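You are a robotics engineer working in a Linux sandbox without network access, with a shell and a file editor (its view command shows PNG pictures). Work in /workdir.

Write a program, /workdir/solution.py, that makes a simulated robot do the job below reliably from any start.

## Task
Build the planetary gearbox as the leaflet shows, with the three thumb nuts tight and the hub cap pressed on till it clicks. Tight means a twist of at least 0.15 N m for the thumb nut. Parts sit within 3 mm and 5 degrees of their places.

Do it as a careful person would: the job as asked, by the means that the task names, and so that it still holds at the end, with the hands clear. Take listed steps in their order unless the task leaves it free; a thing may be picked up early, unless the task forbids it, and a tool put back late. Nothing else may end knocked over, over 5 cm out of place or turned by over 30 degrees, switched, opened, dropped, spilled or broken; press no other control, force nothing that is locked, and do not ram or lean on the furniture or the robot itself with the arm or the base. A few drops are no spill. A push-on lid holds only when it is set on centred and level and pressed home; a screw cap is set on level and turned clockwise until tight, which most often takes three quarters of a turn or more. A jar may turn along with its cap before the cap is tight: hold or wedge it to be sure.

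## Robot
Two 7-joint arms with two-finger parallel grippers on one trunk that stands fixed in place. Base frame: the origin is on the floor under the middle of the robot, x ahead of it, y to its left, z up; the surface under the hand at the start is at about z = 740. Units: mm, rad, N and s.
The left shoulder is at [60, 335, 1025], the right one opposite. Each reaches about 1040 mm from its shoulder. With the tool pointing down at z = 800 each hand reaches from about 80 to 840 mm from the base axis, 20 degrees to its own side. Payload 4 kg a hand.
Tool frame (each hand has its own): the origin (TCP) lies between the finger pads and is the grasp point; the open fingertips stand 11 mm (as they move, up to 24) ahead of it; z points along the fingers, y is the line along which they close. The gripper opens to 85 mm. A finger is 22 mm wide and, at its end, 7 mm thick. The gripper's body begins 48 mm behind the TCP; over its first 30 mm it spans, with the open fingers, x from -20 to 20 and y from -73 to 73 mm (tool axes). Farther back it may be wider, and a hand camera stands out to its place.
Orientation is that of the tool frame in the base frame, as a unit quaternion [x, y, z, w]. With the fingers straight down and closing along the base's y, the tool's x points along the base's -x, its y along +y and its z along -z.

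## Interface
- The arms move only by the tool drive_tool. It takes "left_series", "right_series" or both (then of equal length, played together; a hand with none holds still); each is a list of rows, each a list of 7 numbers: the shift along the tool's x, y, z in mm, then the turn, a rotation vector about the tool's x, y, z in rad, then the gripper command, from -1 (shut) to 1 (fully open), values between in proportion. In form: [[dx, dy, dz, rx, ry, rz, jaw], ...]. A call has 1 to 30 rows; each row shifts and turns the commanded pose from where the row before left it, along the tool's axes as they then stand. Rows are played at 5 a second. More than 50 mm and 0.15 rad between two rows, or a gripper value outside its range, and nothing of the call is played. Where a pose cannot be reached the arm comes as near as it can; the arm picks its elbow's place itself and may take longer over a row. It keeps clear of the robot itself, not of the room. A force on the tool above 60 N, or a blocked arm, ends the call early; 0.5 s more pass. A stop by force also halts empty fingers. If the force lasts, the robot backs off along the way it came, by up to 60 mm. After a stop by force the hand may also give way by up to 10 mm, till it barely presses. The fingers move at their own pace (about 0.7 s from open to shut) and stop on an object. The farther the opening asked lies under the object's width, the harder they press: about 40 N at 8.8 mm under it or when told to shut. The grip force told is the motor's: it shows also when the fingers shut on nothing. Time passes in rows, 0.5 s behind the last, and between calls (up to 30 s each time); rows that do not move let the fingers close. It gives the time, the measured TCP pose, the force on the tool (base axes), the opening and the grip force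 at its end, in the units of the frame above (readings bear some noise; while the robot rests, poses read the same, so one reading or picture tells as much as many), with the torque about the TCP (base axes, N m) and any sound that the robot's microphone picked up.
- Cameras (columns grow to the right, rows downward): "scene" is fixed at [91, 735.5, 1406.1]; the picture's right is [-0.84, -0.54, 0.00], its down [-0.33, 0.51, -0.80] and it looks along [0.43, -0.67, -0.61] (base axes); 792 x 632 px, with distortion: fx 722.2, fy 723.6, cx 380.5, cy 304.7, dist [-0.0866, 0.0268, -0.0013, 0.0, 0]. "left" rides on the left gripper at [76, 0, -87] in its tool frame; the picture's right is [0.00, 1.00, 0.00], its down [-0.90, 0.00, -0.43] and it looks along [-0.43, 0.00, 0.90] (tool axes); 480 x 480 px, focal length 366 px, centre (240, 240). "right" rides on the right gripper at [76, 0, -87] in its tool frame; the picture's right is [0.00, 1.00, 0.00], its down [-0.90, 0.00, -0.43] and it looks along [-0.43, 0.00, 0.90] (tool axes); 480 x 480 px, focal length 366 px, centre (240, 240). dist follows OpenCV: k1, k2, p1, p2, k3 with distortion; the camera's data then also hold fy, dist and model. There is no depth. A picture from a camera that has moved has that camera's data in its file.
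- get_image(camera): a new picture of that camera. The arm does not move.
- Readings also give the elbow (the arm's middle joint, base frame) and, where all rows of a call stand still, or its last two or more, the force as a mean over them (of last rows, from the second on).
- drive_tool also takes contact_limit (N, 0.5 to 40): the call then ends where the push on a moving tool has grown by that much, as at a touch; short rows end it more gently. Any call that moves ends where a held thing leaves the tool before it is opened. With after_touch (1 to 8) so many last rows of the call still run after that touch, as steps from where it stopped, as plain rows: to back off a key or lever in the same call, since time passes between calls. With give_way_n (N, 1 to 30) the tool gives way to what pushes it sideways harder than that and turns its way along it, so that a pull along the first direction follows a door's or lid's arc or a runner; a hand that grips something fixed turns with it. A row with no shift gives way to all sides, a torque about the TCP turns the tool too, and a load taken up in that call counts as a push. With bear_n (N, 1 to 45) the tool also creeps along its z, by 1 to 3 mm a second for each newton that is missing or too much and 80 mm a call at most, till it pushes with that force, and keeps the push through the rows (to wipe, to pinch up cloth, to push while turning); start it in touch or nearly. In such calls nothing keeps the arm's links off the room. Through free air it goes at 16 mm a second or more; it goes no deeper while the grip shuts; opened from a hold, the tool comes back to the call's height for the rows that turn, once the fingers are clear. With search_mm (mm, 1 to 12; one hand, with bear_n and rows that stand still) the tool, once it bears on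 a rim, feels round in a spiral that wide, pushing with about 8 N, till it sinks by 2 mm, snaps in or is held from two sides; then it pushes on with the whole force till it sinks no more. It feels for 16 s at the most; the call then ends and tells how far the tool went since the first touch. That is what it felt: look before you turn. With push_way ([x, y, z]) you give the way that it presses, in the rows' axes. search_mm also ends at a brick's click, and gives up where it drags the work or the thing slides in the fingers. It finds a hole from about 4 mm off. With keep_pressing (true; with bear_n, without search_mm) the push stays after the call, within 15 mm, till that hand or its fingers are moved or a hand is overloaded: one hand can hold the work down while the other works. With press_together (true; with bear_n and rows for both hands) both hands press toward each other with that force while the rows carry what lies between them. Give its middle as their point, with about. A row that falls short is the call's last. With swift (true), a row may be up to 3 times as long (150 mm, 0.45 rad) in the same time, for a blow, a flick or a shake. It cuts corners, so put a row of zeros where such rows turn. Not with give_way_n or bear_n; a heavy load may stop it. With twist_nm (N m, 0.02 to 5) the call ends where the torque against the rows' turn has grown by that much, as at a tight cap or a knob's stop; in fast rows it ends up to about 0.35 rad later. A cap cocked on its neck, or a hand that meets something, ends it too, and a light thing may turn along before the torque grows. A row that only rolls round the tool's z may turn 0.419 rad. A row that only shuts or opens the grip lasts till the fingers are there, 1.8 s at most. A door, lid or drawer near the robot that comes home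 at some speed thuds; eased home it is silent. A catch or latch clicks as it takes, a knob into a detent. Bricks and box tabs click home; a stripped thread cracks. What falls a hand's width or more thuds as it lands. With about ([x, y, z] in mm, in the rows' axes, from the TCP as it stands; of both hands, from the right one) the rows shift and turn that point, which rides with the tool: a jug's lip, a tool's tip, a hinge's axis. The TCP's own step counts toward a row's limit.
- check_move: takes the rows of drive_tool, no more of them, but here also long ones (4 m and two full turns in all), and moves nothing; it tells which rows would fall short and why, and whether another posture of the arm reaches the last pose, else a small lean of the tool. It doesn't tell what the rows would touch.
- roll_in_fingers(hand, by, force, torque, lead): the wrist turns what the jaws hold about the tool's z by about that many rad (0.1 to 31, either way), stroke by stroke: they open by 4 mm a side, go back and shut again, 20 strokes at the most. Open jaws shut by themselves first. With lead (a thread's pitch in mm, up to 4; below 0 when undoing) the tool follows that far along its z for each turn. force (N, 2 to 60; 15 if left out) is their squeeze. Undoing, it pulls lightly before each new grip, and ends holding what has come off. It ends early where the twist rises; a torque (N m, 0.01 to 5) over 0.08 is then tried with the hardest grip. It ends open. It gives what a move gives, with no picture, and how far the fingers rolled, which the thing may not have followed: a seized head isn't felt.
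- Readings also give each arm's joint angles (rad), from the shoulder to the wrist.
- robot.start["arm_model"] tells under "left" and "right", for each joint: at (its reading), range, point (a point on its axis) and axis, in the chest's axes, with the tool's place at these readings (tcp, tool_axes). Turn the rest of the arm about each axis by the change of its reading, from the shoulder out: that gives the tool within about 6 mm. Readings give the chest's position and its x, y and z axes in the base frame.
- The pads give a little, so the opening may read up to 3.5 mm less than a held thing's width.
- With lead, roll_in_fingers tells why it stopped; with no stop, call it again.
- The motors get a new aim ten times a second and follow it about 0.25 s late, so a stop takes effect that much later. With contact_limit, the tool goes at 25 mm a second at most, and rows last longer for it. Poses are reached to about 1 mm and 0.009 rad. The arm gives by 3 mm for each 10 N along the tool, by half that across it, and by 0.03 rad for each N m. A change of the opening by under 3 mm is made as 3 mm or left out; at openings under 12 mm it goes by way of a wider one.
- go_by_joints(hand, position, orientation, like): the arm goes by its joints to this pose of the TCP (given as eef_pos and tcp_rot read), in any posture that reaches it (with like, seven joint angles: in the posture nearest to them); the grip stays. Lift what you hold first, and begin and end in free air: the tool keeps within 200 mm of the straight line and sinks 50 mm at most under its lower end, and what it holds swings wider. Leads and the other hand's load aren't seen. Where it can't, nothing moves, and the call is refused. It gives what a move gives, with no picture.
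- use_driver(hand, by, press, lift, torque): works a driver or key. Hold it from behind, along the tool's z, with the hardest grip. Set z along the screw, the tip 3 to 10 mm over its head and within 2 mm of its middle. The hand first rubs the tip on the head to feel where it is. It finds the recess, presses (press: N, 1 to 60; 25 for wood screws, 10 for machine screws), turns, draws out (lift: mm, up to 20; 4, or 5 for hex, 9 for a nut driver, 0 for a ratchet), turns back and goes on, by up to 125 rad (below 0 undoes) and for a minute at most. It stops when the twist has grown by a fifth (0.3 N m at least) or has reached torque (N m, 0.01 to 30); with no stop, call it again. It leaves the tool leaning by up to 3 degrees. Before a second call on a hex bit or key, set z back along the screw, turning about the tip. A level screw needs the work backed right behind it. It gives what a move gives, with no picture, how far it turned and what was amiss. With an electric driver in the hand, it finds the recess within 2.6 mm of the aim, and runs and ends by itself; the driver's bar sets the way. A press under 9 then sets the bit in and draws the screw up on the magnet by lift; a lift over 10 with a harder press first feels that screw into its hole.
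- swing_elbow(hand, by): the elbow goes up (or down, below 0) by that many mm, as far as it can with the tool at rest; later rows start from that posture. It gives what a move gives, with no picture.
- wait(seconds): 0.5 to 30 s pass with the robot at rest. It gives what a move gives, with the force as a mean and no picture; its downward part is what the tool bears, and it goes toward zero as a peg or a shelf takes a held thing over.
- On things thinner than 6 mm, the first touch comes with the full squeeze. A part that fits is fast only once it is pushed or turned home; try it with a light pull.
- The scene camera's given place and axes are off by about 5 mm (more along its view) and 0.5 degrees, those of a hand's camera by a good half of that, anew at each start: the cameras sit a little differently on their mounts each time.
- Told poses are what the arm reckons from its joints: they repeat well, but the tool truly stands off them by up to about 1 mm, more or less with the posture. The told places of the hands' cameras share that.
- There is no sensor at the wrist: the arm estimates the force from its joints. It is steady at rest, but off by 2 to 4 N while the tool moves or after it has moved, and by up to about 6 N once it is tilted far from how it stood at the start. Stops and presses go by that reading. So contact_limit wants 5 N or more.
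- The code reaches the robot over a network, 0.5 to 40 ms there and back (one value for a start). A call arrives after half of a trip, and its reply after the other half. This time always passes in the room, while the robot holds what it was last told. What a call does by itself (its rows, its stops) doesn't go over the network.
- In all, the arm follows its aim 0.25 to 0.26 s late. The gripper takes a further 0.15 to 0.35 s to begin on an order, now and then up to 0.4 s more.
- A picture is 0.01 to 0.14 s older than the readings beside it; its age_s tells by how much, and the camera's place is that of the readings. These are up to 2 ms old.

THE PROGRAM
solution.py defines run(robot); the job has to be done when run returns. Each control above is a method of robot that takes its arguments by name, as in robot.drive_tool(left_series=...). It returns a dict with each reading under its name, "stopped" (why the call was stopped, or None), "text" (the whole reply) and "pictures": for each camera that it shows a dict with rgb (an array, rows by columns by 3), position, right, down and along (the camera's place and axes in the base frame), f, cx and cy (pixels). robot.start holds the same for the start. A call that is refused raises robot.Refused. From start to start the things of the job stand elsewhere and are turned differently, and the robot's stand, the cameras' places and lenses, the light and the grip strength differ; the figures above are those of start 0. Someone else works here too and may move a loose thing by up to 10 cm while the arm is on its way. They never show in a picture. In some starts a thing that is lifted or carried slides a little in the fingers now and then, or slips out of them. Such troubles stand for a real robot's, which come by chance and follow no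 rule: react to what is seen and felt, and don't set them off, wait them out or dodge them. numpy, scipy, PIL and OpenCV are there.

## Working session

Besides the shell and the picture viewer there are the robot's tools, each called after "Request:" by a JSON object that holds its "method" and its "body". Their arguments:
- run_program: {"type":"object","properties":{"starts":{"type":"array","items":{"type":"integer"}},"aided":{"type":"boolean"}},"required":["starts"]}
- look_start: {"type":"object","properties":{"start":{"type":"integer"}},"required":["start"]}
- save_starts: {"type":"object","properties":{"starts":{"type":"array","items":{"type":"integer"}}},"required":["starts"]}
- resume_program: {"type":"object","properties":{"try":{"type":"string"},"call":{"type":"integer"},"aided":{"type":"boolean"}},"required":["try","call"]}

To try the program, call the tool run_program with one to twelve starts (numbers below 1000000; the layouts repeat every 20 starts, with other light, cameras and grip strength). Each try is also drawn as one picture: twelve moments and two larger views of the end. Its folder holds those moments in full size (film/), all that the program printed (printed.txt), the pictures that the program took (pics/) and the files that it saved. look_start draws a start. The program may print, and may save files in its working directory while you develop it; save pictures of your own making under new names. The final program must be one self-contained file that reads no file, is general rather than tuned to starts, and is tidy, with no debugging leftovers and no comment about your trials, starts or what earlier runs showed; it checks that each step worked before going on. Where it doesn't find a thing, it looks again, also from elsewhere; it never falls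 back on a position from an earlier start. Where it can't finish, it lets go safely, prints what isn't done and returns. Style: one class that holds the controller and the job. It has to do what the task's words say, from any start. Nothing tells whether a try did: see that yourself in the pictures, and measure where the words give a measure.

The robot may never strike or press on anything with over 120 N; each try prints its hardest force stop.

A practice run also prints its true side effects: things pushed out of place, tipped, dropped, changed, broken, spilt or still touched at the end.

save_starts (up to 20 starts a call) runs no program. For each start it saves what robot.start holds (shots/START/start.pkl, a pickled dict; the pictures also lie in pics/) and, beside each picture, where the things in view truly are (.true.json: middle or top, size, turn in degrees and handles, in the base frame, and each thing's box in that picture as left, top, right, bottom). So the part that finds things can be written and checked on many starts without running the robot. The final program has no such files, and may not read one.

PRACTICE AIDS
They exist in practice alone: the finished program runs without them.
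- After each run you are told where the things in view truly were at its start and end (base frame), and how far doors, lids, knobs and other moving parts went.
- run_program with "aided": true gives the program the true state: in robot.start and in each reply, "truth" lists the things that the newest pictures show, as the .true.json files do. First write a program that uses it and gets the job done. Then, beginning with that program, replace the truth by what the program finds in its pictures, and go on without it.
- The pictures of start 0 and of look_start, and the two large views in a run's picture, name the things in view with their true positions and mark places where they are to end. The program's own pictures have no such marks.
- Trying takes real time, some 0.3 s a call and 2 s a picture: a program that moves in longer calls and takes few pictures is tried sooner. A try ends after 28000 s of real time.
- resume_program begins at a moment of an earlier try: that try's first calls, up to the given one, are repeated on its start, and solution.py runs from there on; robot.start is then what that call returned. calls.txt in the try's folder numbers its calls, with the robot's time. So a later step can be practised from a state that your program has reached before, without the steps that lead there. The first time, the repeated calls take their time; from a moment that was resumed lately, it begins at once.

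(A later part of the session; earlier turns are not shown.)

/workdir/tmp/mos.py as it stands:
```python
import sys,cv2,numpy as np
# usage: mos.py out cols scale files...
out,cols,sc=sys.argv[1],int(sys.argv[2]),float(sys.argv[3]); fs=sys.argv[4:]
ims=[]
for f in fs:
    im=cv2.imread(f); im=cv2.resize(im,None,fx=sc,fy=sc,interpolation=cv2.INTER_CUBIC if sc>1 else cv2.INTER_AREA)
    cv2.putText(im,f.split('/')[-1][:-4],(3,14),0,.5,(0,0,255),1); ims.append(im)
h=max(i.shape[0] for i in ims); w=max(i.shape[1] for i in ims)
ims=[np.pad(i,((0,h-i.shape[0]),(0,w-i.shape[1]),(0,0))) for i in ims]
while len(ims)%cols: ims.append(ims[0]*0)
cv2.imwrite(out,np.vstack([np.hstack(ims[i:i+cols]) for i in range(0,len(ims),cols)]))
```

```bash
cd /workdir && cmp solution.py tmp/final_049.py && echo same && wc -l solution.py && ls runs/049_start177 && ls runs/049_start177/pics | tail -8 && cat runs/049_start177/printed.txt | tail -30
```

```text
same
1856 solution.py
calls.txt
film
film.png
pics
printed.txt
solution.py
982_right.json
982_right.png
983_right.json
983_right.png
989_right.json
989_right.png
995_right.json
995_right.png
The gearbox is built.
```

```bash
cd /workdir && python3 tmp/mos.py tmp/a.png 3 1 $(for s in 177 173 178; do ls runs/049_start$s/pics/*.png | sort -t/ -k4 -n | tail -1; done); ls runs/049_start177/film
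```

```text
00_0s.png
01_49s.png
02_103s.png
03_146s.png
04_210s.png
05_325s.png
06_529s.png
07_728s.png
08_898s.png
09_1052s.png
10_1298s.png
11_1462s.png
```

View /workdir/tmp/a.png

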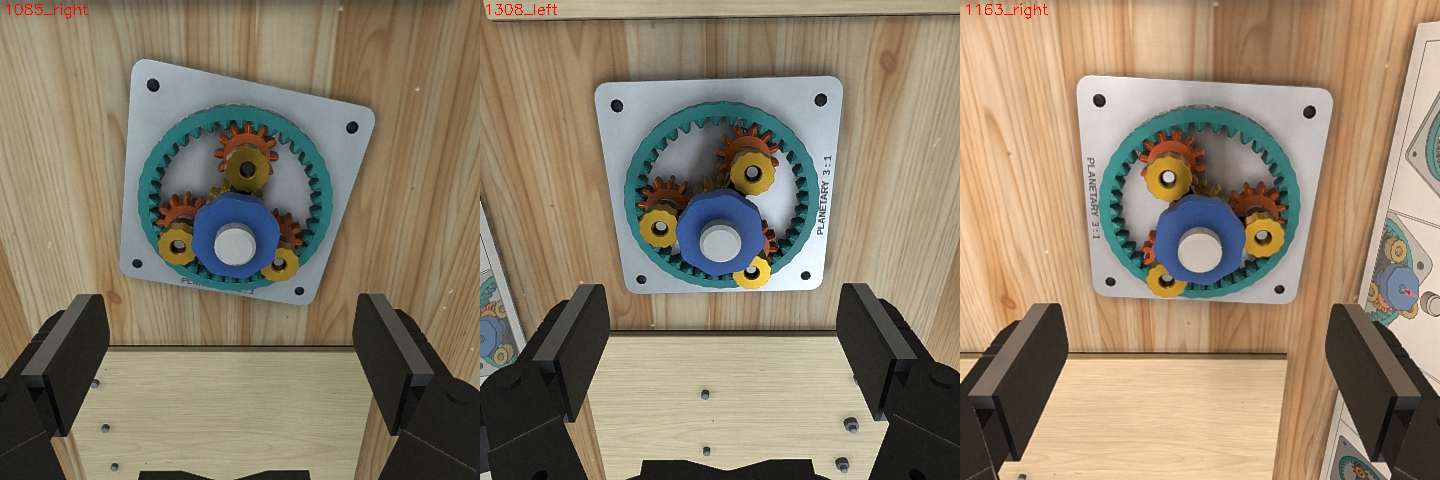

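View /workdir/runs/049_start177/film.png

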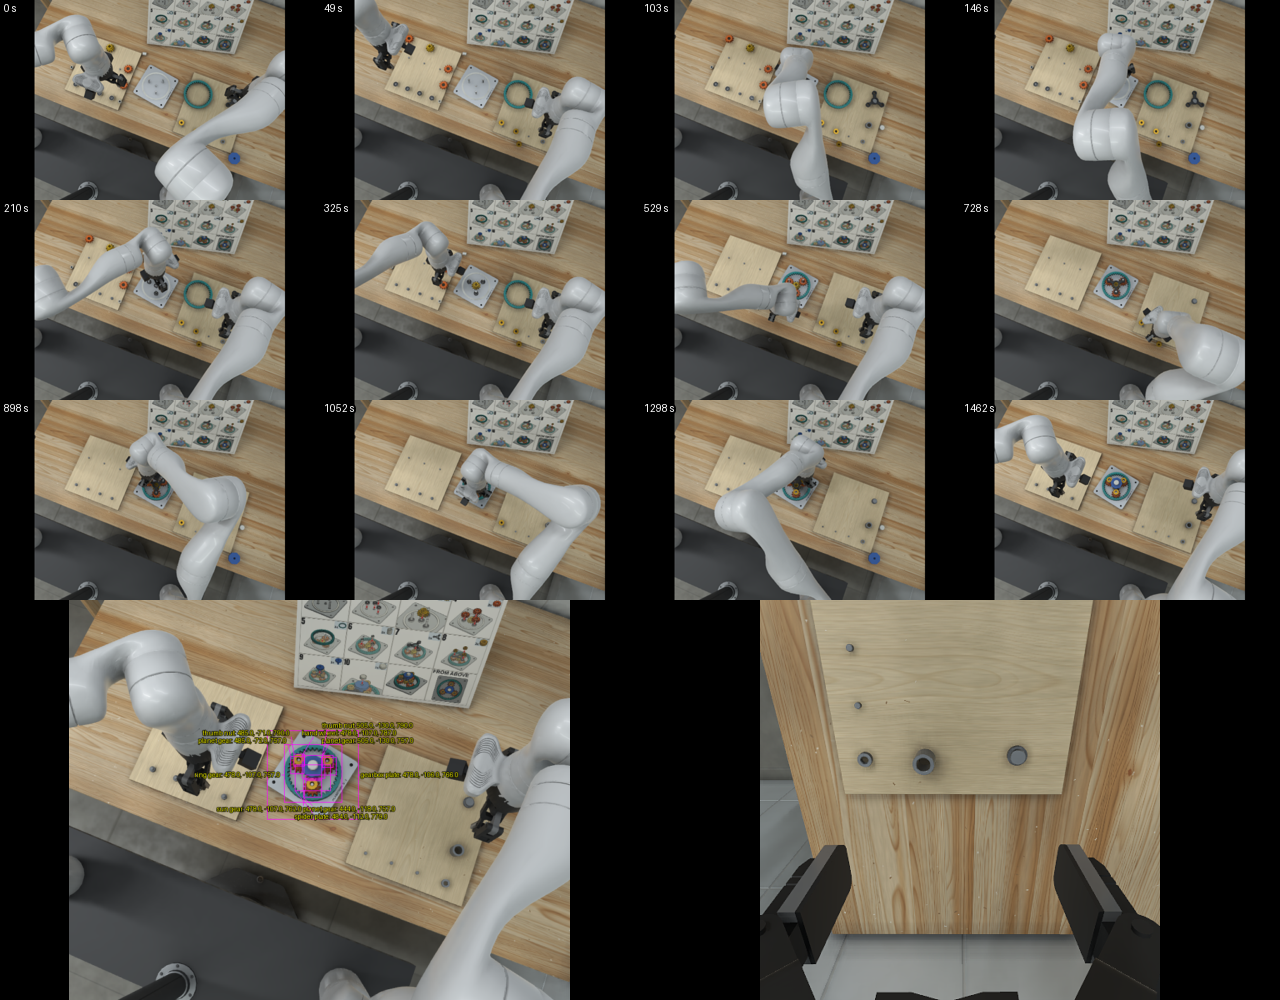

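```bash
cd /workdir && python3 -m py_compile solution.py && grep -nE "^(class|def|import|from) " solution.py; echo ---; grep -nE "open\(|np\.load|pickle|imread|imwrite|\.save\(|truth|DEBUG|TODO" solution.py; echo ---; grep -niE "#.*(start [0-9]|trial|earlier run|run [0-9])" solution.py; echo ---; grep -n "print(" solution.py; echo ---; for d in runs/049_start*; do cmp -s $d/solution.py solution.py && echo "$d same: $(tr '\n' '|' < $d/printed.txt)"; done
```

```text
6:from collections import namedtuple
7:from contextlib import suppress
8:from types import SimpleNamespace
10:import cv2
11:import numpy as np
12:from scipy.optimize import least_squares
13:from scipy.spatial.transform import Rotation
167:class Setback(Exception):
171:class Unfinished(Exception):
175:class GearboxBuilder:
1855:def run(robot):
---
---
---
1773:            print(setback)
1789:            print(setback)
1814:            print(setback)
1849:            print(trouble)
1851:        print("Not done: " + "; ".join(undone) if undone else "The gearbox is built.")
---
runs/049_start161 same: The gearbox is built.|
runs/049_start162 same: The gearbox is built.|
runs/049_start163 same: the wheel is not in the fingers|The gearbox is built.|
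runs/049_start164 same: The gearbox is built.|
runs/049_start168 same: The gearbox is built.|
runs/049_start169 same: The gearbox is built.|
runs/049_start170 same: The gearbox is built.|
runs/049_start171 same: The gearbox is built.|
runs/049_start173 same: the bearing does not go home|The gearbox is built.|
runs/049_start176 same: The gearbox is built.|
runs/049_start177 same: The gearbox is built.|
runs/049_start178 same: the bearing is not in the fingers|the nut is not in the fingers|The gearbox is built.|
```

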